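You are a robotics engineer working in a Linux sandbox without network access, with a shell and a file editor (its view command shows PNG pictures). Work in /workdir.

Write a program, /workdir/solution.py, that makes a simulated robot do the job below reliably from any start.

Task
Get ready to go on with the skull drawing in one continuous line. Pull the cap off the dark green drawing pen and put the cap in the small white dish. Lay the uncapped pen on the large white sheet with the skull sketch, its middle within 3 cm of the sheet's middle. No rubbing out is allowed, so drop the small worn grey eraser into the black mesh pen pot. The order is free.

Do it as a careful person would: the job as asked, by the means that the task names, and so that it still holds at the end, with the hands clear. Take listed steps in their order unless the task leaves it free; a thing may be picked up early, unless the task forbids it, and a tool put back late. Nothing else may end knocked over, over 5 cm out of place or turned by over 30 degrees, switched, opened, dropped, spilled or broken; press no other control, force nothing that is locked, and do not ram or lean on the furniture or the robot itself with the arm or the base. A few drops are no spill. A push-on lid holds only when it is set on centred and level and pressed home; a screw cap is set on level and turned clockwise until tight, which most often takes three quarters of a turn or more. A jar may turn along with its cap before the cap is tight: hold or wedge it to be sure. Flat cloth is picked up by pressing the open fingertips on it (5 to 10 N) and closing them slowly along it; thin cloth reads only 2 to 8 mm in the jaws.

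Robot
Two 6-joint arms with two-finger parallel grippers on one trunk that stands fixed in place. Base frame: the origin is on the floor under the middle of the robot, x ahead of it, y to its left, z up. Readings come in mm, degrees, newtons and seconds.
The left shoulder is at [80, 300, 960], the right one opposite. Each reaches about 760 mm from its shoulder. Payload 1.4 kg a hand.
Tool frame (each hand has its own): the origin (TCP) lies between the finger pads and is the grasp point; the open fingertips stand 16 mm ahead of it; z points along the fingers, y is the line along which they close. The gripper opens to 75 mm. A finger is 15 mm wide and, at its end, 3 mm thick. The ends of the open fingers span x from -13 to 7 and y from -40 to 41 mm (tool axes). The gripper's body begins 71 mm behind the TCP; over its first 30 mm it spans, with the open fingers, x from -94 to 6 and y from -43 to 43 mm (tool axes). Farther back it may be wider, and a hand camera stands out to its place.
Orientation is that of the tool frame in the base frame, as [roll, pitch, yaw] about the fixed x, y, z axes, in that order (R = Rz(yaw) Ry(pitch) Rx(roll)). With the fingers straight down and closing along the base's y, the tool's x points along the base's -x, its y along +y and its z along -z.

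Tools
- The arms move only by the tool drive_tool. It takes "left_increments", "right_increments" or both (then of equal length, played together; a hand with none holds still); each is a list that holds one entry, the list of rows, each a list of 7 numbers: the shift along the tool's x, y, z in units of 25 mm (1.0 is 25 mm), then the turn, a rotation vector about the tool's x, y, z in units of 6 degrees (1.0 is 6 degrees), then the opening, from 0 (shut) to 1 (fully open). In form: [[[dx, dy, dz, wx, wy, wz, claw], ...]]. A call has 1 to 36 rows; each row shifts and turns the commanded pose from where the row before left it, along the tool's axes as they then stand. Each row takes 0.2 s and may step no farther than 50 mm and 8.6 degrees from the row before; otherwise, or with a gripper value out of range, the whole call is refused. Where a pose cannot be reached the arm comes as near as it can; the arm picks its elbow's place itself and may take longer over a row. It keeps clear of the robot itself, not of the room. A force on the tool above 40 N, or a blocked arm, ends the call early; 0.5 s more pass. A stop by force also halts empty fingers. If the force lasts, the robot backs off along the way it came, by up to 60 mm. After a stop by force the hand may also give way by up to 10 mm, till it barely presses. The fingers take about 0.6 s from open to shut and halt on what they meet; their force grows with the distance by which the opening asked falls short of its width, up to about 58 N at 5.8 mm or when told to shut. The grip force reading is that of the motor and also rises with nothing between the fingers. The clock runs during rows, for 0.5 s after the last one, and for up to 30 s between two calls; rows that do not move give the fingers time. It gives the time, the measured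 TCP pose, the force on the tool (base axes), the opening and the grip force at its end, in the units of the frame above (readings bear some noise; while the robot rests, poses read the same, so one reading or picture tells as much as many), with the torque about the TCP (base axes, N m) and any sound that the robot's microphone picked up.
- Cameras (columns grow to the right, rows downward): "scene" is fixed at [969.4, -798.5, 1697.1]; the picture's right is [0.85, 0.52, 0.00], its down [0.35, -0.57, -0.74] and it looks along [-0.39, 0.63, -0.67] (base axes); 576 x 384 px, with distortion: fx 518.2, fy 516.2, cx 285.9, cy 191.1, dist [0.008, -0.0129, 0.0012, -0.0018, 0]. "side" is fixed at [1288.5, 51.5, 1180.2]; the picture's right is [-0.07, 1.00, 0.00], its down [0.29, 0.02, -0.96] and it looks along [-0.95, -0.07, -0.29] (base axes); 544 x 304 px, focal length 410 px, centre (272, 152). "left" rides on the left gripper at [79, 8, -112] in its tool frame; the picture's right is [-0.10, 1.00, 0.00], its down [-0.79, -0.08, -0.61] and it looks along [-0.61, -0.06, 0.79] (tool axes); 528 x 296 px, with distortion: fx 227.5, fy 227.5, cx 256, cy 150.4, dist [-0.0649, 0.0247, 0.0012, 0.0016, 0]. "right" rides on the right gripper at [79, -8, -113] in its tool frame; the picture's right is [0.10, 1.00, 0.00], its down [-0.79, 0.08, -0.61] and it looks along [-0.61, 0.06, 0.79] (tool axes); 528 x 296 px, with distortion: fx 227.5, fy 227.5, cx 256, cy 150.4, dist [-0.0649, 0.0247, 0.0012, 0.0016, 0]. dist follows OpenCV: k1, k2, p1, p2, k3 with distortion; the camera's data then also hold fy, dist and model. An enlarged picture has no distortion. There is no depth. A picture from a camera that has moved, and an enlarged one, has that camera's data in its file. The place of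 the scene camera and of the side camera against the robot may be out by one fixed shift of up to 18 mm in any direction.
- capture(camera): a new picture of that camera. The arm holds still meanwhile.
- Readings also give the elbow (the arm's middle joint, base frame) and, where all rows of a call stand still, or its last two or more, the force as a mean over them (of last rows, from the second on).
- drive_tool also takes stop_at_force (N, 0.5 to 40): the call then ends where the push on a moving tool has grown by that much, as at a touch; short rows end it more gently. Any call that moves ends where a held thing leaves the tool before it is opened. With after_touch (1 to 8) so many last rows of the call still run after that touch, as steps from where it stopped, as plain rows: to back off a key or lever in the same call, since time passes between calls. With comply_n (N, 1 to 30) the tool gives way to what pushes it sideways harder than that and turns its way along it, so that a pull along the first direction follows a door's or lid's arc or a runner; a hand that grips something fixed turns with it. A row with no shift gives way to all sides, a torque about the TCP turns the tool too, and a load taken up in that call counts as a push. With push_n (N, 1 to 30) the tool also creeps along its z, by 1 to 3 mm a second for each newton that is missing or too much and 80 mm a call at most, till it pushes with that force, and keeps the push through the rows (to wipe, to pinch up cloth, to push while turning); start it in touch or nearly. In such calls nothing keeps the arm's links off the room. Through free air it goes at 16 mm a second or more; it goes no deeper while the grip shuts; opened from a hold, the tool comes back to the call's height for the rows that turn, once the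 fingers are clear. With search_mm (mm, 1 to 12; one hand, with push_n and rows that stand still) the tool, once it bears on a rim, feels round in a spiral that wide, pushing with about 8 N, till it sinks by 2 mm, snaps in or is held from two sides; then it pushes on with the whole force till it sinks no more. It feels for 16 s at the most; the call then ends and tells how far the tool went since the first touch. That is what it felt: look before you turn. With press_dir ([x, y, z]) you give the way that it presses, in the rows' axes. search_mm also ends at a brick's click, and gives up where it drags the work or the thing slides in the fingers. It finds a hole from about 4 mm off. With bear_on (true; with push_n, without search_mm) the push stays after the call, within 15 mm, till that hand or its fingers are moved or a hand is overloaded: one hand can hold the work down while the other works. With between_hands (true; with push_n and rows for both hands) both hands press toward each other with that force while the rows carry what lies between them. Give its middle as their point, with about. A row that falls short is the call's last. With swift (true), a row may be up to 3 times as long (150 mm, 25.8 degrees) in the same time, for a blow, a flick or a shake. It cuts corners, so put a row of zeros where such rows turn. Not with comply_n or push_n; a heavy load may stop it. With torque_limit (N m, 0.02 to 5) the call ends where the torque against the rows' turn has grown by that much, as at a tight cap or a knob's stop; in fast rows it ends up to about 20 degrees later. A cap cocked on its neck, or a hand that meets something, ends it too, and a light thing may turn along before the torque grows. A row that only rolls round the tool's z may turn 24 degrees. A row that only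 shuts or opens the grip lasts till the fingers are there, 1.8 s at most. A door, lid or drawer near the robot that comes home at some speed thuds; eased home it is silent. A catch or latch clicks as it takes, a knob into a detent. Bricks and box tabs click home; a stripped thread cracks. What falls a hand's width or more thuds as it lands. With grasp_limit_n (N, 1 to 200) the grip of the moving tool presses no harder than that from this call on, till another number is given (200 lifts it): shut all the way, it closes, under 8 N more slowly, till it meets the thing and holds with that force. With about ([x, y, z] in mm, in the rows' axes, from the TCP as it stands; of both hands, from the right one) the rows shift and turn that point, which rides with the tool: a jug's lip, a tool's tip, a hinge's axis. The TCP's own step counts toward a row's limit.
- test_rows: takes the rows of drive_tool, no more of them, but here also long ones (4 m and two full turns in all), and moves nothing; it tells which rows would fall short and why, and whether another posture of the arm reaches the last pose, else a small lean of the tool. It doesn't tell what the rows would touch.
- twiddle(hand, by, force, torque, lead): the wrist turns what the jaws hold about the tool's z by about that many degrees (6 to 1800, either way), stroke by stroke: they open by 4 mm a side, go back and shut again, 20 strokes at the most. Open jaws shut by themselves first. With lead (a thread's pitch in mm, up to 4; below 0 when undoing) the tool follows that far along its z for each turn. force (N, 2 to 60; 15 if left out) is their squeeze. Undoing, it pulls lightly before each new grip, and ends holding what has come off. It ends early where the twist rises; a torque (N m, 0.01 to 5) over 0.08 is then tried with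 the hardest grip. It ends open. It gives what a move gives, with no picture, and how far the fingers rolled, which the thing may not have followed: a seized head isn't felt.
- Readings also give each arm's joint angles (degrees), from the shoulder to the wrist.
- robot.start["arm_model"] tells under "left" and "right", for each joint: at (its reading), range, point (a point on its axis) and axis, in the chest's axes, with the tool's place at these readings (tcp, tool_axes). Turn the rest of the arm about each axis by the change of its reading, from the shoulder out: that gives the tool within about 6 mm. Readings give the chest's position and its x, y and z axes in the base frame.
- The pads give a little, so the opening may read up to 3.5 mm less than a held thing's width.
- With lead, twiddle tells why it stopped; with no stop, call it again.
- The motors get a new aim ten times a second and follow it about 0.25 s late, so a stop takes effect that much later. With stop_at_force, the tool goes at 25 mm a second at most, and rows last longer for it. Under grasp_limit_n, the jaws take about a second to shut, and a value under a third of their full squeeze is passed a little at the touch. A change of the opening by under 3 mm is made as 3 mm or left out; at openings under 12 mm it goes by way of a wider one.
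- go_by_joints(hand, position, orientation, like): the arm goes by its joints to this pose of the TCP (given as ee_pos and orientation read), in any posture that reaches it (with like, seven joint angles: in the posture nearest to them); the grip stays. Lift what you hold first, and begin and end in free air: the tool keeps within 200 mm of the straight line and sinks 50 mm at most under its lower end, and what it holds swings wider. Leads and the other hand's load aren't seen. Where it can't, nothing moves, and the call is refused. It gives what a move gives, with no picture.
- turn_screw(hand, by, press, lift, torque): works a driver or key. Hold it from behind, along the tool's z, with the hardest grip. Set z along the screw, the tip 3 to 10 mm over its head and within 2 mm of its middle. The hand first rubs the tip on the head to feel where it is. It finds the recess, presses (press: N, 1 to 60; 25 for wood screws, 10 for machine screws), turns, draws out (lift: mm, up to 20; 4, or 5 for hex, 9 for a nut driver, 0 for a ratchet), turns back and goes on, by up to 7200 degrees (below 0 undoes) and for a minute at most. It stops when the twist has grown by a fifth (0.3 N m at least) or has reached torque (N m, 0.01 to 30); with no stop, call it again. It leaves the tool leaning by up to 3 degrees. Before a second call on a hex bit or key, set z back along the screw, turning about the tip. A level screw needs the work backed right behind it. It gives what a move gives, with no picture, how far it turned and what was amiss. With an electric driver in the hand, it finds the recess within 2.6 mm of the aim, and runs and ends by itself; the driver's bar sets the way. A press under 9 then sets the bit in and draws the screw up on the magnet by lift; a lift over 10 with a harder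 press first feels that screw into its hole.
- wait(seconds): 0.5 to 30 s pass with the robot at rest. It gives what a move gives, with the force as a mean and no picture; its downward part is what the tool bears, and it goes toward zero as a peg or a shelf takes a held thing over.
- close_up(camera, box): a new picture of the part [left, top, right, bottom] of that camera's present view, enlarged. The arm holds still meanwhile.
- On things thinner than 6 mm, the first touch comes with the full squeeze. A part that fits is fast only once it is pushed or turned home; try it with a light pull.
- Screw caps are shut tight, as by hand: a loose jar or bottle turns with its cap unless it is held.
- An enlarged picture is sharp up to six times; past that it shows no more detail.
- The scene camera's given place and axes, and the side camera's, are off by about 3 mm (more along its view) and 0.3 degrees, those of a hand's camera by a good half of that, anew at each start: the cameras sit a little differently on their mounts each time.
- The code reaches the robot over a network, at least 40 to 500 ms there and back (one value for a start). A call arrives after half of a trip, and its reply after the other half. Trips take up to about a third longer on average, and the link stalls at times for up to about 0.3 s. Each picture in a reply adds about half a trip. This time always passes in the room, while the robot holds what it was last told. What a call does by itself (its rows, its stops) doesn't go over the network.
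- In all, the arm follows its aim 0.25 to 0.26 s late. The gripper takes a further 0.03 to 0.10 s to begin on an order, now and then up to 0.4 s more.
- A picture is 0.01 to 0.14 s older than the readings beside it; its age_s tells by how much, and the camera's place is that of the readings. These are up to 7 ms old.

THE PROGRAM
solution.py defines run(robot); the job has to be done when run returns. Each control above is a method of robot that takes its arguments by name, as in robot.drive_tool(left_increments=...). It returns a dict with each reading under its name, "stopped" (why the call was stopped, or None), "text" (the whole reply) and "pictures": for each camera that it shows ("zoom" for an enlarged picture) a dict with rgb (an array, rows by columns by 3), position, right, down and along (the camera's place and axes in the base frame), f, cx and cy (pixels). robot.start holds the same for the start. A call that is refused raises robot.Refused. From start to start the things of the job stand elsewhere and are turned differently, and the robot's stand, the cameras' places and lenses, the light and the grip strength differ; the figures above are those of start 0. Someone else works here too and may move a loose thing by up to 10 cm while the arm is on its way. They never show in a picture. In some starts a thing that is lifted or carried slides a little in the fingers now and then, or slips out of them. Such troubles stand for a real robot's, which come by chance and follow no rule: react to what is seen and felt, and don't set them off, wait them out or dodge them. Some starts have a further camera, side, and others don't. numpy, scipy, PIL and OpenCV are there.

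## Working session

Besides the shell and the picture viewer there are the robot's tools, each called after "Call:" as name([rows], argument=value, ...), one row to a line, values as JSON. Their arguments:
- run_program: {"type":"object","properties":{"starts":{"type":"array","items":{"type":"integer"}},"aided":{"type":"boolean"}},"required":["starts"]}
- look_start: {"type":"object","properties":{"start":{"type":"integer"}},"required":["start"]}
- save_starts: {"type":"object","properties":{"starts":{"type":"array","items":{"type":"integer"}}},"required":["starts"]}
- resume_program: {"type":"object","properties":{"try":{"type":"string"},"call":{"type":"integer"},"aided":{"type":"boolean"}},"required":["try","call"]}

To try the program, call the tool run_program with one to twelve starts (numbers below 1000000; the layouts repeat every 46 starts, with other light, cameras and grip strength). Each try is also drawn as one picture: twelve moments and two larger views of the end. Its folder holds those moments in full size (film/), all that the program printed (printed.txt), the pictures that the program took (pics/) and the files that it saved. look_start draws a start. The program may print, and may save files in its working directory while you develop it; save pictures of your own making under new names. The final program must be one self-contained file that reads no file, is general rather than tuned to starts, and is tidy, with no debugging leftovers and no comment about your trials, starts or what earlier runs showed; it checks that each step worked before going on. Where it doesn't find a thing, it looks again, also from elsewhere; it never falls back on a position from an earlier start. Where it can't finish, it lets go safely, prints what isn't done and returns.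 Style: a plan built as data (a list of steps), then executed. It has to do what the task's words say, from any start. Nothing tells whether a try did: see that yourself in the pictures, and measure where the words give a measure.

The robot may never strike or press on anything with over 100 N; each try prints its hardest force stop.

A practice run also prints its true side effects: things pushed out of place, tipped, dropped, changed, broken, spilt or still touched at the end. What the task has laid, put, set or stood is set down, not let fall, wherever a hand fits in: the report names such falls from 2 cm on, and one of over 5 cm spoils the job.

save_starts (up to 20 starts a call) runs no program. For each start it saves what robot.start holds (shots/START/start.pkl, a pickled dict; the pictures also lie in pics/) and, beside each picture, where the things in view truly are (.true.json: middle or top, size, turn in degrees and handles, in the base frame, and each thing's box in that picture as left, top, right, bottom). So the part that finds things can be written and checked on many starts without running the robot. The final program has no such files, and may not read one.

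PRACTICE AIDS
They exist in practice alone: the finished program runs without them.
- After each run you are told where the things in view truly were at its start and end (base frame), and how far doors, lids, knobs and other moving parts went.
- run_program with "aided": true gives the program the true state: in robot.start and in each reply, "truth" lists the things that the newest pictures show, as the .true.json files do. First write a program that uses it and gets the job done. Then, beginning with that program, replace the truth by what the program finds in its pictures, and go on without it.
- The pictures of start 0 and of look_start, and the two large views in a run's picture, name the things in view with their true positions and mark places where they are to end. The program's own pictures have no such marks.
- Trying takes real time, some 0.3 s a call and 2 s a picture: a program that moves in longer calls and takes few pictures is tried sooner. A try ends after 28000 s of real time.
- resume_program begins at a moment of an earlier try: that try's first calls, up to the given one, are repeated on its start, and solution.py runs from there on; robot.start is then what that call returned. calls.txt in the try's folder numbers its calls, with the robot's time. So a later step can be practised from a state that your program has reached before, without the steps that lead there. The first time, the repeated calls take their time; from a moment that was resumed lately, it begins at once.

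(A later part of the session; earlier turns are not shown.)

```bash
cd /workdir && wc -l src/*.py && cat src/e_job.py
```

```text
  173 src/a_geometry.py
  350 src/b_vision.py
  208 src/c_arms.py
  351 src/d_hands.py
  440 src/e_job.py
 1522 total


# ---------------------------------------------------------------------------- picking up and setting down

@dataclass
class Handling:
    widths: tuple         # what the jaws may read on it
    opening: float        # how wide they come down on it
    squeeze: float        # N
    facings: tuple        # headings of the hand against the thing's yaw
    along: float = 0.0    # where along the thing the jaws close


@dataclass
class Target:
    floor: float          # height of the fingertips as they let go
    heights: tuple        # how far over that the hand stops to look
    tilts: tuple          # by how much its lean may differ from that at the grasp
    upset: float          # cost of each degree of that
    touch: bool = False   # whether it sinks on till it touches


HANDLING = {
    "eraser": Handling((14, 34), 52, 25, tuple(range(0, 360, 10)), along=-3.0),
    "capped pen": Handling((7, 19), 38, 50, (0, 180)),
    "pen": Handling((7, 15), 38, 40, (0, 180)),
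    "cap": Handling((7, 19), 38, 30, (0, 180)),
}
TARGETS = {
    "pot": Target(DESK + POT_HEIGHT - 12, (50, 30), tuple(range(-40, 81, 10)), 0.025),
    "dish": Target(DESK + 11, (HOVER, 26), (-16, -8, 0, 8, 16), 0.25),
    "sheet": Target(DESK + 1, (30,), (0,), 0.0, touch=True),
}
LEANS = np.arange(-16.0, 45.0, 6.0)
SKID = 0.1                # how far a hand slides ahead as it presses on the desk, for each degree of lean
CAP_MIDDLE = 59.0
CAPPED_LENGTH = 140
CAP_GRIPS = combinations([180], [36, 42], [CAP_MIDDLE + 6])
BARREL_GRIPS = combinations([0], [37], [-18])
RIM_GRIPS = combinations([-90, 90], LEANS, [POT_RADIUS])
POT_SHIFT = 35.0          # how far from its place the pot may be set
RECOIL = LIFT_OFF + ((55, HOVER + 5), (110, HOVER + 5))


def pair_up(spots, grips):
    """Every grip at every spot, as ways."""
    spots, grips = np.reshape(spots, (3, -1)), np.reshape(grips, (3, -1))
    return np.vstack([np.repeat(spots, grips.shape[1], 1), np.tile(grips, spots.shape[1])])


def cheapest(ways, cost):
    if not np.isfinite(cost.min(initial=np.inf)):
        raise Trouble("the hand can't get there")
    return ways[:, cost.argmin()]


class Job:
    """What the steps of the plan do, and how they are checked."""

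    def __init__(self, robot):
        self.desk = Desk(robot)
        self.hands, self.spots = self.desk.hands, self.desk.spots
        self.first_views = [(View(robot.start["pictures"][hand.name]), hand, hand.read_joints) for hand in self.hands]
        self.free = None              # for each point of the map, how far bare desk reaches round it
        self.capped = True            # None where only a look can tell
        self.delivered = set()
        self.pot_home = None          # where the pot stood, once it has had to be moved

    def holder(self, name):
        return next((hand for hand in self.hands if hand.load and hand.load.name == name), None)

    def free_hands(self):
        if all(hand.load for hand in self.hands):
            raise Trouble("no hand is free")
        return [hand for hand in self.hands if not hand.load]

    def descend(self, hand, name, costs, floor, heights):
        """Come down over a thing by stages, looking anew at each; gives the way to stand at it."""
        way, stage = cheapest(*costs()), 0
        for _ in range(9):
            position, axes = holding_pose(way, floor)
            back = direction(way[2] + way[3]) * way[4] * max(heights[stage] - 55, 0) / 50
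            stands = position + np.linspace(heights[stage] * UP - back, min(heights[stage], HOVER) * UP, 5)
            reached = np.isfinite(hand.linkage.strain(hand.linkage.joints(stands, axes)))
            (hand.move if stage else hand.travel)(stands[reached.argmax()], axes)
            self.desk.watch(name, None if name == "sheet" else hand, widely=not stage)
            way = cheapest(*costs())
            new_position, new_axes = holding_pose(way, floor)
            if length(new_position - position) > 14 or length(rotation_vector(axes.T @ new_axes)) > 14:
                hand.rise(position[2] - DESK + HOVER)
                stage = 0
            elif stage == len(heights) - 1:
                return way
            else:
                stage += 1
        raise Trouble(f"the {name} doesn't stay put")

    def pick_costs(self, hand, name, grips, extra):
        ways = pair_up(self.spots[name], grips)
        if name == "eraser":
            widths = np.ptp(ERASER_FACE @ direction(ways[3] + 90)[:, :2].T, axis=0)
            extra = extra + 1.5 * (widths - widths.min())
        return ways, hand.rate(ways, DESK, HANDLING[name].opening, [name], extra + hand.detour(ways, DESK))

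    def take(self, hand, name, grips, extra=0.0, heights=(120, HOVER, 15)):
        """Close the jaws on a thing that lies on the desk, by the best of the grips."""
        handling = HANDLING[name]
        hand.set_jaws(handling.opening)
        way = self.descend(hand, name, lambda: self.pick_costs(hand, name, grips, extra), DESK, heights)
        position, axes = holding_pose(way, DESK)
        hand.sink(position - SKID * way[4] * direction(way[2] + way[3]), axes)
        hand.set_jaws(0.0, grasp_limit_n=handling.squeeze)
        if not handling.widths[0] < hand.width < handling.widths[1]:
            raise Trouble(f"the jaws read {hand.width:.0f} mm, which is not the {name}")
        hand.load = Load(name, way[3:].copy(), hand.width)

    def lift(self, hand):
        del self.spots[hand.load.name]
        hand.rise(HOVER + 14)

    def shift_pot(self, goal):
        """Carry the pot a little way by its rim."""
        floor, opening = DESK + POT_HEIGHT - 20, 36

        def costs(hand):
            ways = pair_up(combinations(*self.spots["pot"][:2, None], range(0, 360, 15)), RIM_GRIPS)
            later = hand.strain(np.vstack([np.broadcast_to(goal[:2, None], ways[:2].shape), ways[2:]]), floor)
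            return ways, hand.rate(ways, floor, opening, [], later + hand.detour(ways, floor))

        hand = min(self.free_hands(), key=lambda hand: costs(hand)[1].min())
        hand.other.park()
        hand.set_jaws(opening)
        way = self.descend(hand, "pot", lambda: costs(hand), floor, (55, 36))
        hand.sink(*holding_pose(way, floor), touch=False)
        hand.set_jaws(0.0, grasp_limit_n=20)
        (position, axes), shift = hand.pose, np.r_[goal[:2] - way[:2], 0]
        hand.move(position + 18 * UP, axes)
        hand.move(position + 18 * UP + shift, axes)
        hand.sink(position + shift, axes)
        hand.release(opening)
        self.spots["pot"] = goal
        hand.rise(POT_HEIGHT + HOVER)
        hand.park()
        self.desk.find("pot")

    def make_room(self, name, grips):
        """Where the pot stands in the way of every grasp of a thing, set it a little to the side."""
        def cost(pot):
            actual, self.spots["pot"] = self.spots["pot"], pot
            best = min(self.pick_costs(hand, name, grips, 0.0)[1].min() for hand in self.free_hands())
            self.spots["pot"] = actual
            return best

        def vacant(pot):
            return all(SHAPES[other].gap(placed(ring(POT_RADIUS) + 8 * UP, pot), spot).min() > 12
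                       for other, spot in self.spots.items() if other not in ("pot", "sheet"))

        if "pot" in self.spots and not np.isfinite(cost(self.spots["pot"])):
            self.pot_home = self.spots["pot"].copy() if self.pot_home is None else self.pot_home
            goals = np.array([*filter(vacant, self.pot_home + ring(POT_SHIFT, 12))])
            self.shift_pot(cheapest(goals.T, np.array([*map(cost, goals)])))

    def fetch(self, name, onward):
        """Pick a thing up by its middle; onward(hand, lean) is the cost of what is to follow."""
        self.desk.find(name)
        grips, offers = combinations(HANDLING[name].facings, LEANS, [HANDLING[name].along]), []
        self.make_room(name, grips)
        for hand in self.free_hands():
            later = [min(onward(hand, lean), 40) + abs(lean - 8) / 25 for lean in LEANS]
            extra = np.interp(grips[1], LEANS, later)
            offers.append((self.pick_costs(hand, name, grips, extra)[1].min(), hand, extra))
        _, hand, extra = min(offers, key=lambda offer: offer[0])
        hand.other.park()
        self.take(hand, name, grips, extra)
        self.lift(hand)
        return hand

    def ways_to(self, target, grip):
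        facing, lean, along = grip
        leans = [lean + tilt for tilt in TARGETS[target].tilts if -25 < lean + tilt < 85]
        return combinations(*self.spots[target][:2, None], range(0, 360, 10), [facing], leans, [along])

    def delivery_costs(self, hand, target):
        place, load = TARGETS[target], hand.load
        ways = self.ways_to(target, load.grip)
        extra = hand.detour(ways, place.floor) + place.upset * np.abs(ways[4] - load.grip[1])
        return ways, hand.rate(ways, place.floor, load.width + RELEASE, [load.name], extra)

    def deliver(self, hand, target):
        """Bring what the hand holds to its target and let go there."""
        place, name = TARGETS[target], hand.load.name
        for _ in range(3):
            way = self.descend(hand, target, lambda: self.delivery_costs(hand, target), place.floor, place.heights)
            position, axes = holding_pose(way, place.floor)
            hand.move(position + 14 * UP, axes)
            hand.sink(position, axes, place.touch)
            self.desk.watch(target)
            if length(self.spots[target][:2] - way[:2]) < 18:
                hand.release()
                self.delivered.add(name)
                if name == "pen":
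                    self.spots[name] = way[:3].copy()
            hand.rise(position[2] - DESK + HOVER + 10)
            if not hand.load:
                return
        raise Trouble(f"the {target} doesn't stay put")

    def set_aside(self, hand, taker=None, grips=None, sweep=LIFT_OFF):
        """Set the load on bare desk, still held, and so that taker can get at it by one of the grips."""
        load, calibration = hand.load, self.desk.calibration
        spots = combinations(range(280, 601, 20), range(-260, 261, 20), range(0, 360, 15))
        outline = SHAPES[load.name].points[::5] @ inverse(turn(UP, spots[2]))
        cells = np.int32(calibration.to_map(spots[:2].T[:, None] + outline[..., :2], calibration.state) - REGION[0])
        free = self.free[cells[..., 1], cells[..., 0]].min(-1)
        spots, free = spots[:, free > 4], free[free > 4]
        ways, ignore = pair_up(spots, load.grip), [load.name] + ([taker.name, hand.name] if taker else [])
        extra, later = 8 * ramp(free, 35, 0) ** 2 + hand.detour(ways, DESK), 0.0
        if taker:
            later = np.minimum(taker.strain(pair_up(spots, grips), DESK), 1e3).reshape(-1, grips.shape[1]).min(1)
        cost = hand.rate(ways, DESK, load.width + RELEASE, ignore, extra + later, load, sweep)
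        if taker:
            cost = taker.rate(pair_up(spots, grips), DESK, HANDLING[load.name].opening, ignore,
                              np.repeat(cost - later, grips.shape[1]), None, sweep).reshape(-1, grips.shape[1]).min(1)
        way = cheapest(ways, cost)
        position, axes = holding_pose(way, DESK)
        hand.travel(position + HOVER * UP, axes)
        self.desk.hand_view(hand)
        hand.move(position + 14 * UP, axes)
        hand.sink(position, axes)
        self.spots[load.name] = way[:3].copy()

    def pull_apart(self, cap_hand, pen_hand, ahead):
        """Draw the hands apart along the pen till the cap comes off.

        The arms bend a long way before the pull is strong enough, so each step also sets the hands
        straight again. They work high enough to spring back freely when the cap lets go.
        """
        hands, outward = (cap_hand, pen_hand), np.array([ahead, -ahead])
        starts, attitudes = zip(*(hand.pose for hand in hands))

        def shift_to(shifts, keep_lag, rows):
            self.desk.drive({hand: hand.line(start + shift, axes, rows)
                             for hand, start, shift, axes in zip(hands, starts, shifts, attitudes)}, keep_lag)
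            return np.array([hand.pose[0] for hand in hands]) - starts

        shifts = shift_to([HOVER * UP] * 2, False, 5)
        for _ in range(15):
            parted = np.sum(shifts * outward)
            if parted > 55:
                shift_to(outward * [[20], [70]] + (HOVER + 3) * UP, False, 8)
                return
            level = HOVER + 3 - min(hand.lag[2] for hand in hands)
            shifts = shift_to(np.r_[shifts.mean(0)[:2], level] + (parted / 2 + 11) * outward, True, 3)
        raise Trouble("the cap does not come off")

    # ------------------------------------------------------------------------ what the steps do

    def survey(self):
        """Map the grain of the desk, find the things, and note where the desk is bare."""
        for hand in self.hands:
            hand.park()
        views = [self.desk.scene_view(), *self.desk.tiles()]
        calibration = self.desk.calibration
        calibration.draw_map(views)
        for name in ("sheet", "dish", "pot", "eraser", "capped pen"):
            with contextlib.suppress(Trouble):
                self.desk.find(name, views)
        if len(self.spots) < 3:
            raise Trouble("most of the things are not to be seen")
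        bare, outlines = np.uint8(calibration.bare), []
        for name, spot in self.spots.items():
            points = calibration.to_map(placed(SHAPES[name].points, spot)[:, :2], calibration.state)
            outlines.append(cv2.convexHull(np.int32(points - REGION[0])))
            if name in HANDLING:
                cv2.polylines(bare, outlines[-1:], True, 1, 40)
        between = cv2.fillConvexPoly(np.zeros_like(bare), cv2.convexHull(np.vstack(outlines)), 1)
        bare = cv2.morphologyEx(bare, cv2.MORPH_CLOSE, np.ones((5, 5)))
        self.free = cv2.distanceTransform(bare & between, cv2.DIST_L2, 3)
        for view, hand, joints in self.first_views:
            self.desk.learn_from(view, hand, joints)

    def bring(self, name, target):
        """Take a thing to its target, by way of a second grasp where the first doesn't reach there."""
        def onward(hand, lean):
            return hand.strain(self.ways_to(target, (0, lean, 0)), TARGETS[target].floor).min()

        if target not in self.spots:
            self.desk.find(target)
        hand = self.holder(name) or self.fetch(name, onward)
        hand.other.park()
        if not np.isfinite(self.delivery_costs(hand, target)[1].min()):
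            taker, lean = min(itertools.product(self.hands, LEANS), key=lambda choice: onward(*choice))
            self.set_aside(hand, taker, combinations((0, 180), [lean], [0]))
            hand.release()
            hand.park()
            hand = self.fetch(name, onward)
        self.deliver(hand, target)
        hand.park()

    def uncap(self):
        """One hand lays the pen across the robot's front by its cap, the other takes the barrel, both pull."""
        name = "capped pen"
        if "sheet" not in self.spots:
            self.desk.find("sheet")
        pen_hand = min(self.hands, key=lambda hand: length(hand.rest[:2] - self.spots["sheet"][:2]))
        cap_hand = pen_hand.other
        pen_hand.park()
        self.desk.find(name)
        steep = np.abs(CAP_GRIPS[1] - 42) / 4
        if not np.isfinite(self.pick_costs(cap_hand, name, CAP_GRIPS, steep)[1].min()):
            hand = self.fetch(name, lambda *_: 0.0)
            self.set_aside(hand, cap_hand, CAP_GRIPS)
            hand.release()
            hand.park()
        self.take(cap_hand, name, CAP_GRIPS, steep)
        self.lift(cap_hand)
        self.set_aside(cap_hand, pen_hand, BARREL_GRIPS, RECOIL)
        self.take(pen_hand, name, BARREL_GRIPS, heights=(90, HOVER, 15))
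        self.capped, spot = None, self.spots.pop(name)
        ahead = direction(spot[2])
        for hand in self.hands:
            hand.load.grip[2] = (carried(NIP[None], *hand.pose)[0] - spot) @ ahead
        self.pull_apart(cap_hand, pen_hand, ahead)
        pen_hand.load.name, cap_hand.load.name = "pen", "cap"
        cap_hand.load.grip[2] -= CAP_MIDDLE
        self.capped = False

    def let_go(self, names):
        """Set down those of the things named that are held, and bring the free hands to rest."""
        holders = [hand for hand in self.hands if hand.load and hand.load.name in names]
        if len(holders) == 2 and holders[0].load.name == holders[1].load.name:
                self.desk.drive({hand: hand.line(np.r_[hand.pose[0][:2], DESK + 12], hand.pose[1], 12)
                                 for hand in holders}, False)
            for hand in holders:
                hand.load = None
        for hand in sorted(self.hands, key=lambda hand: bool(hand.load)):
                if hand.load and hand in holders:
                    if hand.load.name not in self.spots:
                        self.set_aside(hand)
                    hand.release()
                elif not hand.load and hand.opening == 0:
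                    hand.release()
                hand.park()

    # ------------------------------------------------------------------------ how the steps are checked

    def surveyed(self):
        return self.free is not None

    def eraser_in_pot(self):
        if self.holder("eraser") or "eraser" in self.spots:
            return False
        if shows_eraser(self.desk.find("pot")):
            return True
        return "eraser" in self.delivered and not self.desk.sight("eraser", self.desk.scene_view(), None)

    def uncapped(self):
        if self.capped is None:
            self.spots.pop("capped pen", None)
            self.capped = rod_length(self.desk.find("pen")) > CAPPED_LENGTH
            if self.capped:
                del self.spots["pen"]
        return not self.capped

    def pen_on_sheet(self):
        if self.holder("pen"):
            return False
        sheet = self.desk.find("sheet")
        return length(self.desk.find("pen", [sheet.view]).spot[:2] - sheet.spot[:2]) < 22

    def cap_in_dish(self):
        if self.holder("cap"):
            return False
        return shows_cap(self.desk.find("dish"))

    def hands_clear(self):
        return all(hand.parked and not hand.load for hand in self.hands)


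# ---------------------------------------------------------------------------- the plan

@dataclass(eq=False)
class Step:
    task: str
    do: Callable
    check: Callable
    after: tuple = ()     # steps that must be done first
    handles: tuple = ()   # things that are set down again if the step goes wrong


SURVEY = Step("find the things on the desk", Job.survey, Job.surveyed)
UNCAP = Step("pull the cap off the pen", Job.uncap, Job.uncapped, (SURVEY,), ("capped pen",))
PLAN = [
    SURVEY,
    Step("drop the eraser into the pot", lambda job: job.bring("eraser", "pot"), Job.eraser_in_pot,
         (SURVEY,), ("eraser",)),
    UNCAP,
    Step("lay the pen on the middle of the sheet", lambda job: job.bring("pen", "sheet"), Job.pen_on_sheet,
         (UNCAP,), ("pen",)),
    Step("put the cap in the dish", lambda job: job.bring("cap", "dish"), Job.cap_in_dish,
         (UNCAP,), ("cap",)),
    Step("take the hands clear", lambda job: job.let_go(HANDLING), Job.hands_clear),
]
TRIES = 6


def carry_out(job, step, tries):
    """Work at a step till its check passes; gives what is wrong where it has to be left for now."""
    while True:
        before = tries[step]
        try:
            if step.check(job):
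                return None
            if before == TRIES:
                return "it does not look done"
            tries[step] += 1
            step.do(job)
        except Exception as trouble:
            tries[step] = min(before + 1, TRIES)
            job.let_go(step.handles)
            if before == TRIES or any(hand.load for hand in job.hands):
                return str(trouble)


def run(robot):
    """Go through the plan till a whole round finds nothing more to try."""
    job, tries, spent = Job(robot), collections.Counter(), None
    while spent != sum(tries.values()):
        undone, spent = {}, sum(tries.values())
        for step in PLAN:
            waiting = any(earlier in undone for earlier in step.after)
            reason = "an earlier step is not done" if waiting else carry_out(job, step, tries)
            if reason is not None:
                undone[step] = reason
    for step, reason in undone.items():
        print(f"Not done: {step.task} ({reason}).")
    if not undone:
        print("The job is done.")
```

```bash
cd /workdir && cat src/d_hands.py
```

```text
# ---------------------------------------------------------------------------- moving a hand

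HOVER = 40.0
RELEASE = 12.0
LIFT_OFF = ((0, 6), (0, 20), (0, HOVER))


@dataclass
class Load:
    name: str
    grip: np.ndarray      # facing, lean, along
    width: float          # what the jaws read when they took it

    @property
    def points(self):
        position, axes = holding_pose(np.r_[0.0, 0.0, 0.0, self.grip], 0.0)
        return (SHAPES[self.name].points[::2] - position) @ axes


class Hand:
    """One arm. Poses and joint angles are the true ones, as far as the calibration knows them."""

    def __init__(self, desk, name, slot):
        self.desk, self.name, self.slot = desk, name, slot
        self.linkage = Linkage(desk.reading["arm_model"][name], desk.reading["chest position"])
        self.side = np.sign(self.linkage.points[0][1])
        self.rest = np.array([300.0, 480.0 * self.side, DESK + 200])
        self.opening = FULL_OPENING
        self.aim = self.read_joints
        self.load = None

    @property
    def other(self):
        return next(hand for hand in self.desk.hands if hand is not self)

    @property
    def width(self):
        return self.desk.reading[f"{self.name}_gripper_width"]

    @property
    def read_joints(self):
        position, orientation = (self.desk.reading[f"{self.name}_{key}"] for key in ("ee_pos", "orientation"))
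        axes = Rotation.from_euler("xyz", orientation, degrees=True).as_matrix()
        return self.linkage.joints(np.array(position), axes)

    @property
    def joints(self):
        return self.read_joints + self.desk.calibration.state[self.slot]

    @property
    def pose(self):
        return self.linkage.pose(self.joints)

    @property
    def lag(self):
        """From where the TCP is to where it is told to be."""
        return self.linkage.pose(self.aim)[0] - self.linkage.pose(self.read_joints)[0]

    @property
    def parked(self):
        return length(self.pose[0] - self.rest) < 50

    def parts(self):
        """The hand and its arm as convex point sets in the base frame."""
        places, axes = self.linkage.chain(self.joints)
        links = [sausage(start, end, 45) for start, end in zip(places[1:5], places[2:6])]
        return [carried(part, places[-1], axes) for part in [*fingers(self.width), *BODY, CAMERA]] + links

    def room(self, position, axes, opening, ignore, load=None):
        """At each pose, the hand's distance from the things and the robot, and its height over the desk."""
        shape = [np.unique(np.vstack(fingers(opening)), axis=0), *BODY, CAMERA] + ([load.points] if load else [])
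        points = carried(np.vstack(shape), position, axes)
        gaps = [length(points - np.clip(points, *CROSSBAR))]
        gaps += [SHAPES[name].gap(points, spot) for name, spot in self.desk.spots.items()
                 if SHAPES[name].wall and name not in ignore]
        if self.other.name not in ignore:
            gaps.append(cKDTree(np.vstack(self.other.parts())).query(points, distance_upper_bound=60)[0])
        return np.min(gaps, (0, -1)), points[..., 2].min(-1) - DESK

    def strain(self, ways, floor):
        """The joints' cost of each way of standing at a thing, and of hovering over it."""
        position, axes = holding_pose(ways, floor)
        return sum(self.linkage.strain(self.linkage.joints(position + rise * UP, axes)) for rise in (0, HOVER))

    def detour(self, ways, floor):
        """A small cost for the distance that the joints have to go."""
        return length(self.linkage.joints(*holding_pose(ways, floor)) - self.joints) / 80

    def rate(self, ways, floor, opening, ignore, extra, load=None, sweep=LIFT_OFF):
        """The cost of each way. For the likeliest, the room counts at each (back, up) of the sweep."""
        rough = self.strain(ways, floor) + extra
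        best = np.argsort(rough)[:min(300, np.isfinite(rough).sum())]
        cost = np.full(len(rough), np.inf)
        if len(best):
            position, axes = holding_pose(ways[:, best], floor)
            ahead = direction(ways[2, best] + ways[3, best])
            room = np.min([self.room(position - back * ahead + up * UP, axes, opening, ignore, load)[0]
                           for back, up in sweep], 0)
            cost[best] = np.where(room > 2, rough[best] + 12 * ramp(room, 22, 2) ** 2, np.inf)
        return cost

    def rows(self, path, keep_lag):
        """Rows for a path of joint angles. The lag of the arm behind its aim is kept, or else let go."""
        lag = np.linspace(1, float(keep_lag), len(path) + 1)[:, None] * (self.aim - self.read_joints)
        aims = np.vstack([self.joints, path]) - self.desk.calibration.state[self.slot] + lag
        self.aim = aims[-1]
        position, axes = self.linkage.pose(aims)
        shifts = turned(inverse(axes[:-1]), np.diff(position, axis=0)) / 25
        turns = rotation_vector(inverse(axes[:-1]) @ axes[1:]) / 6
        return np.c_[shifts, turns, np.full(len(shifts), self.opening / FULL_OPENING)].tolist()

    def line(self, position, axes, count):
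        return np.linspace(self.joints, self.linkage.joints(position, axes), count + 1)[1:]

    def move(self, position, axes, keep_lag=True):
        path = self.linkage.between(self.joints, self.linkage.joints(position, axes), 12)
        self.desk.drive({self: path}, keep_lag)

    def settle(self, position, axes):
        """Make up for the friction that leaves the soft arm beside its aim; it may stay above it."""
        for _ in range(3):
            at, at_axes = self.pose
            if length((position - at)[:2]) < 2.5 and length(rotation_vector(at_axes.T @ axes)) < 1.5:
                return
            self.move(np.r_[position[:2], min(position[2], at[2])], axes)

    def rise(self, height):
        """Go straight up till the TCP is about this high over the desk."""
        position, axes = self.pose
        if position[2] < DESK + height - 8:
            self.move(np.r_[position[:2], DESK + height + 5], axes, keep_lag=False)

    def routes(self, position, axes):
        """Paths to a pose, ever higher: at first by raising the hand, at last by raising the whole arm."""
        linkage, start = self.linkage, self.joints
        end = linkage.within_limits(position, axes)
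        overpasses = [[linkage.within_limits(np.r_[at[:2], max(at[2], DESK + level)], at_axes)
                       for at, at_axes in (self.pose, (position, axes))] for level in (0, 75, 110, 145, 180, 220)]
        overpasses += [np.array([start, end]) - [0, lift, 0, 0, 0, 0] for lift in (12, 24)]
        for overpass in overpasses:
            stops = [start, *overpass, end]
            yield np.vstack([start] + [linkage.between(first, second, 20 if self.load else 35)
                                       for first, second in zip(stops, stops[1:]) if length(second - first) > 0.1])

    def travel(self, position, axes):
        """Go to a pose by the lowest route that keeps clear of everything."""
        self.rise(HOVER)
        least, best = np.inf, None
        for path in self.routes(position, axes):
            shortfall = self.shortfall(path)
            if shortfall < least:
                least, best = shortfall, path
            if least <= 0:
                break
        if best is None:
            raise Trouble(f"the {self.name} hand has no clear route")
        if len(best) > 1:
            self.desk.drive({self: best[1:]}, keep_lag=False)

    def shortfall(self, path):
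        """By how much a path comes too close to anything; less room will do near ends that have little."""
        position, axes = self.linkage.pose(path)
        gone = np.r_[0, np.cumsum(length(np.diff(position[:, :2], axis=0)))]
        ignore = [self.load.name] if self.load else []
        worst = 0.0
        for room, wanted in zip(self.room(position, axes, self.width, ignore, self.load), (30, 24)):
            if room.min() < min(6, room[0] - 3, room[-1] - 3):
                return np.inf
            needed = np.minimum(room[0] + gone / 6, room[-1] + (gone[-1] - gone) / 6) - 4
            worst = max(worst, np.max(np.minimum(needed, wanted) - room))
        return worst

    def sink(self, position, axes, touch=True):
        """Go the last bit straight down, in short steps, till the hand no longer follows."""
        self.settle(position + 14 * UP, axes)
        self.move(position - 2 * UP, axes)
        stalls = 0
        while touch:
            at, at_axes = self.pose
            self.move(at - 5 * UP, at_axes)
            stalled = at[2] - self.pose[0][2] < 1.8
            if stalled and at[2] < position[2] + 6 + 5 * stalls:
                return
            stalls += stalled
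            if stalls > 2 or self.pose[0][2] < position[2] - 12:
                raise Trouble(f"the {self.name} hand finds no surface where it should touch one")

    def set_jaws(self, opening, rows=1, **options):
        self.opening = min(opening, FULL_OPENING)
        widths = np.linspace(np.clip(self.width, 0, FULL_OPENING), self.opening, rows + 1)[1:]
        steps = [[0.0] * 6 + [float(width / FULL_OPENING)] for width in widths]
        self.desk.call("drive_tool", **{f"{self.name}_increments": [steps]}, **options)

    def release(self, wider=RELEASE):
        """Take the press off, then open slowly and no wider than need be."""
        self.load = None
        if self.lag[2] < -6:
            self.move(self.pose[0] - (self.lag[2] + 2) * UP, self.pose[1])
        self.set_jaws(self.width + wider, rows=4)

    def park(self):
        """Stand off to the side, out of the scene camera's way; a hand with a load stays where it is."""
        if not (self.load or self.parked):
            self.rise(HOVER + 20)
            self.travel(self.rest, tool_axes(30 * self.side, 0))


# ---------------------------------------------------------------------------- looking

LOOKOUTS = ((330, 260, 0), (330, 60, -20), (450, 120, -20), (450, 300, 10), (260, 260, -70))


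class Desk:
    """The robot at its desk: its readings, its pictures, and where it has seen the things."""

    def __init__(self, robot):
        self.robot = robot
        self.reading = dict(robot.start)
        self.camera = View(robot.start["pictures"]["scene"])
        self.calibration = Calibration(self.camera.position)
        self.hands = [Hand(self, "left", slice(3, 9)), Hand(self, "right", slice(9, 15))]
        self.spots = {}

    def call(self, control, **arguments):
        try:
            reply = getattr(self.robot, control)(**arguments)
        except self.robot.Refused as refusal:
            raise Trouble(f"{control} was refused: {refusal}") from refusal
        self.reading.update(reply)
        return reply

    def drive(self, paths, keep_lag):
        """Play paths of joint angles, one for each hand that moves, and see that the loads are kept."""
        rows = {f"{hand.name}_increments": hand.rows(path, keep_lag) for hand, path in paths.items()}
        try:
            for first in range(0, max(map(len, rows.values())), 36):
                reply = self.call("drive_tool", **{key: [value[first:first + 36]] for key, value in rows.items()})
                lost = [hand for hand in self.hands if hand.load and hand.width < 0.6 * hand.load.width]
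                for hand in lost:
                    hand.load = None
                if set(lost) & set(paths):
                    raise Trouble("it slipped out of the fingers")
                if reply["stopped"]:
                    raise Trouble(f"a move was stopped: {reply['stopped']}")
        except Trouble:
            for hand in paths:
                hand.aim = hand.read_joints
            raise

    def scene_view(self, points=None):
        """A picture from the scene camera, enlarged to these points if any are given."""
        shift = self.calibration.state[:3]
        if points is None:
            view = View(self.call("capture", camera="scene")["pictures"]["scene"])
        else:
            pixels = self.camera.pixels(points - shift)[0]
            size = np.array(self.camera.size, float)
            half = size / 2 * np.clip(np.max(np.ptp(pixels, axis=0) / size), 1 / 6, 1)
            middle = np.clip((pixels.min(0) + pixels.max(0)) / 2, half, size - half)
            box = np.r_[middle - half, middle + half].tolist()
            view = View(self.call("close_up", camera="scene", box=box)["pictures"]["zoom"], self.camera.white)
        view.position += shift
        for hand in self.hands:
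            view.hide(hand.parts(), 8)
        return view

    def close_view(self, name, spot):
        points = placed(SHAPES[name].points, spot)
        return self.scene_view(np.vstack([points + offset for offset in ring(55, 4)]))

    def tiles(self):
        """Four enlarged pictures that cover the desk."""
        middles = REGION.mean(0) + combinations((-165, 130), (-210, 190)).T
        return [self.scene_view(block([*middle - 170, DESK], [*middle + 170, DESK], 500)) for middle in middles]

    def hand_view(self, hand):
        """A picture from a hand, which also brings the calibration up to date."""
        picture = self.call("capture", camera=hand.name)["pictures"][hand.name]
        return self.learn_from(View(picture), hand, hand.read_joints)

    def learn_from(self, view, hand, joints):
        calibration, before = self.calibration, self.calibration.state
        view.hide([carried(part, *hand.linkage.pose(joints)) for part in fingers(hand.width) + BODY], 2)
        calibration.corrected(view, hand, joints, before).hide(hand.other.parts(), 6)
        if calibration.update(view, hand, joints):
            for spot in self.spots.values():
                spot[:2] = calibration.from_map(calibration.to_map(spot[:2], before), calibration.state)
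        return calibration.corrected(view, hand, joints, calibration.state)

    def search_views(self):
        """Ever more thorough looks at the desk."""
        yield self.scene_view()
        for hand in self.hands:
            hand.park()
        yield self.scene_view()
        yield from self.tiles()
        for hand in self.hands:
            if not (hand.load or hand.other.load):
                for x, y, heading in LOOKOUTS:
                    hand.travel(np.array([x, y * hand.side, DESK + 170]), tool_axes(heading * hand.side, 0))
                    yield self.hand_view(hand)
                hand.park()

    def beside_pot(self, name, view):
        """The view for finding a thing in: what shows in or through the pot's mesh doesn't count."""
        if name == "pot" or "pot" not in self.spots:
            return view
        return view.without([placed(SHAPES["pot"].points, self.spots["pot"])], 2)

    def sight(self, name, view, last, within=None):
        return find_in(self.beside_pot(name, view), name, last, within)

    def find(self, name, views=()):
        """Look for a thing in the views given, then in more and more, and note where it is."""
        for view in itertools.chain(views, self.search_views()):
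            sighting = self.sight(name, view, self.spots.get(name))
            if sighting and name != "sheet":
                closer = self.close_view(name, sighting.spot)
                if shows_place(self.beside_pot(name, closer), name, sighting.spot):
                    sighting = self.sight(name, closer, sighting.spot)
            if sighting:
                self.spots[name] = sighting.spot
                return sighting
        self.spots.pop(name, None)
        raise Trouble(f"the {name} is nowhere to be seen")

    def follow(self, name, view, within):
        """Note where a thing is, if the view shows it at or near its last place."""
        sighting = self.sight(name, view, self.spots[name], within)
        if sighting:
            self.spots[name] = sighting.spot
        return sighting

    def watch(self, name, hand=None, widely=False):
        """Keep track of a thing, and widely of all the others too.

        A hand sees a small thing that it is about to take better than the scene camera does.
        """
        close = hand and self.hand_view(hand)
        seen = close and SHAPES[name].middle < 10 and self.follow(name, close, 35)
        if seen and not widely:
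            return
        scene = self.scene_view()
        seen = seen or self.follow(name, scene, NUDGE) or close and self.follow(name, close, 35)
        for other in sorted(self.spots.keys() - {name}) if widely else ():
            self.follow(other, scene, NUDGE)
        views = [self.beside_pot(name, view) for view in (close, scene) if view]
        if not seen and any(shows_gone(view, name, self.spots[name]) for view in views):
            raise Trouble(f"the {name} is no longer where it was")
```

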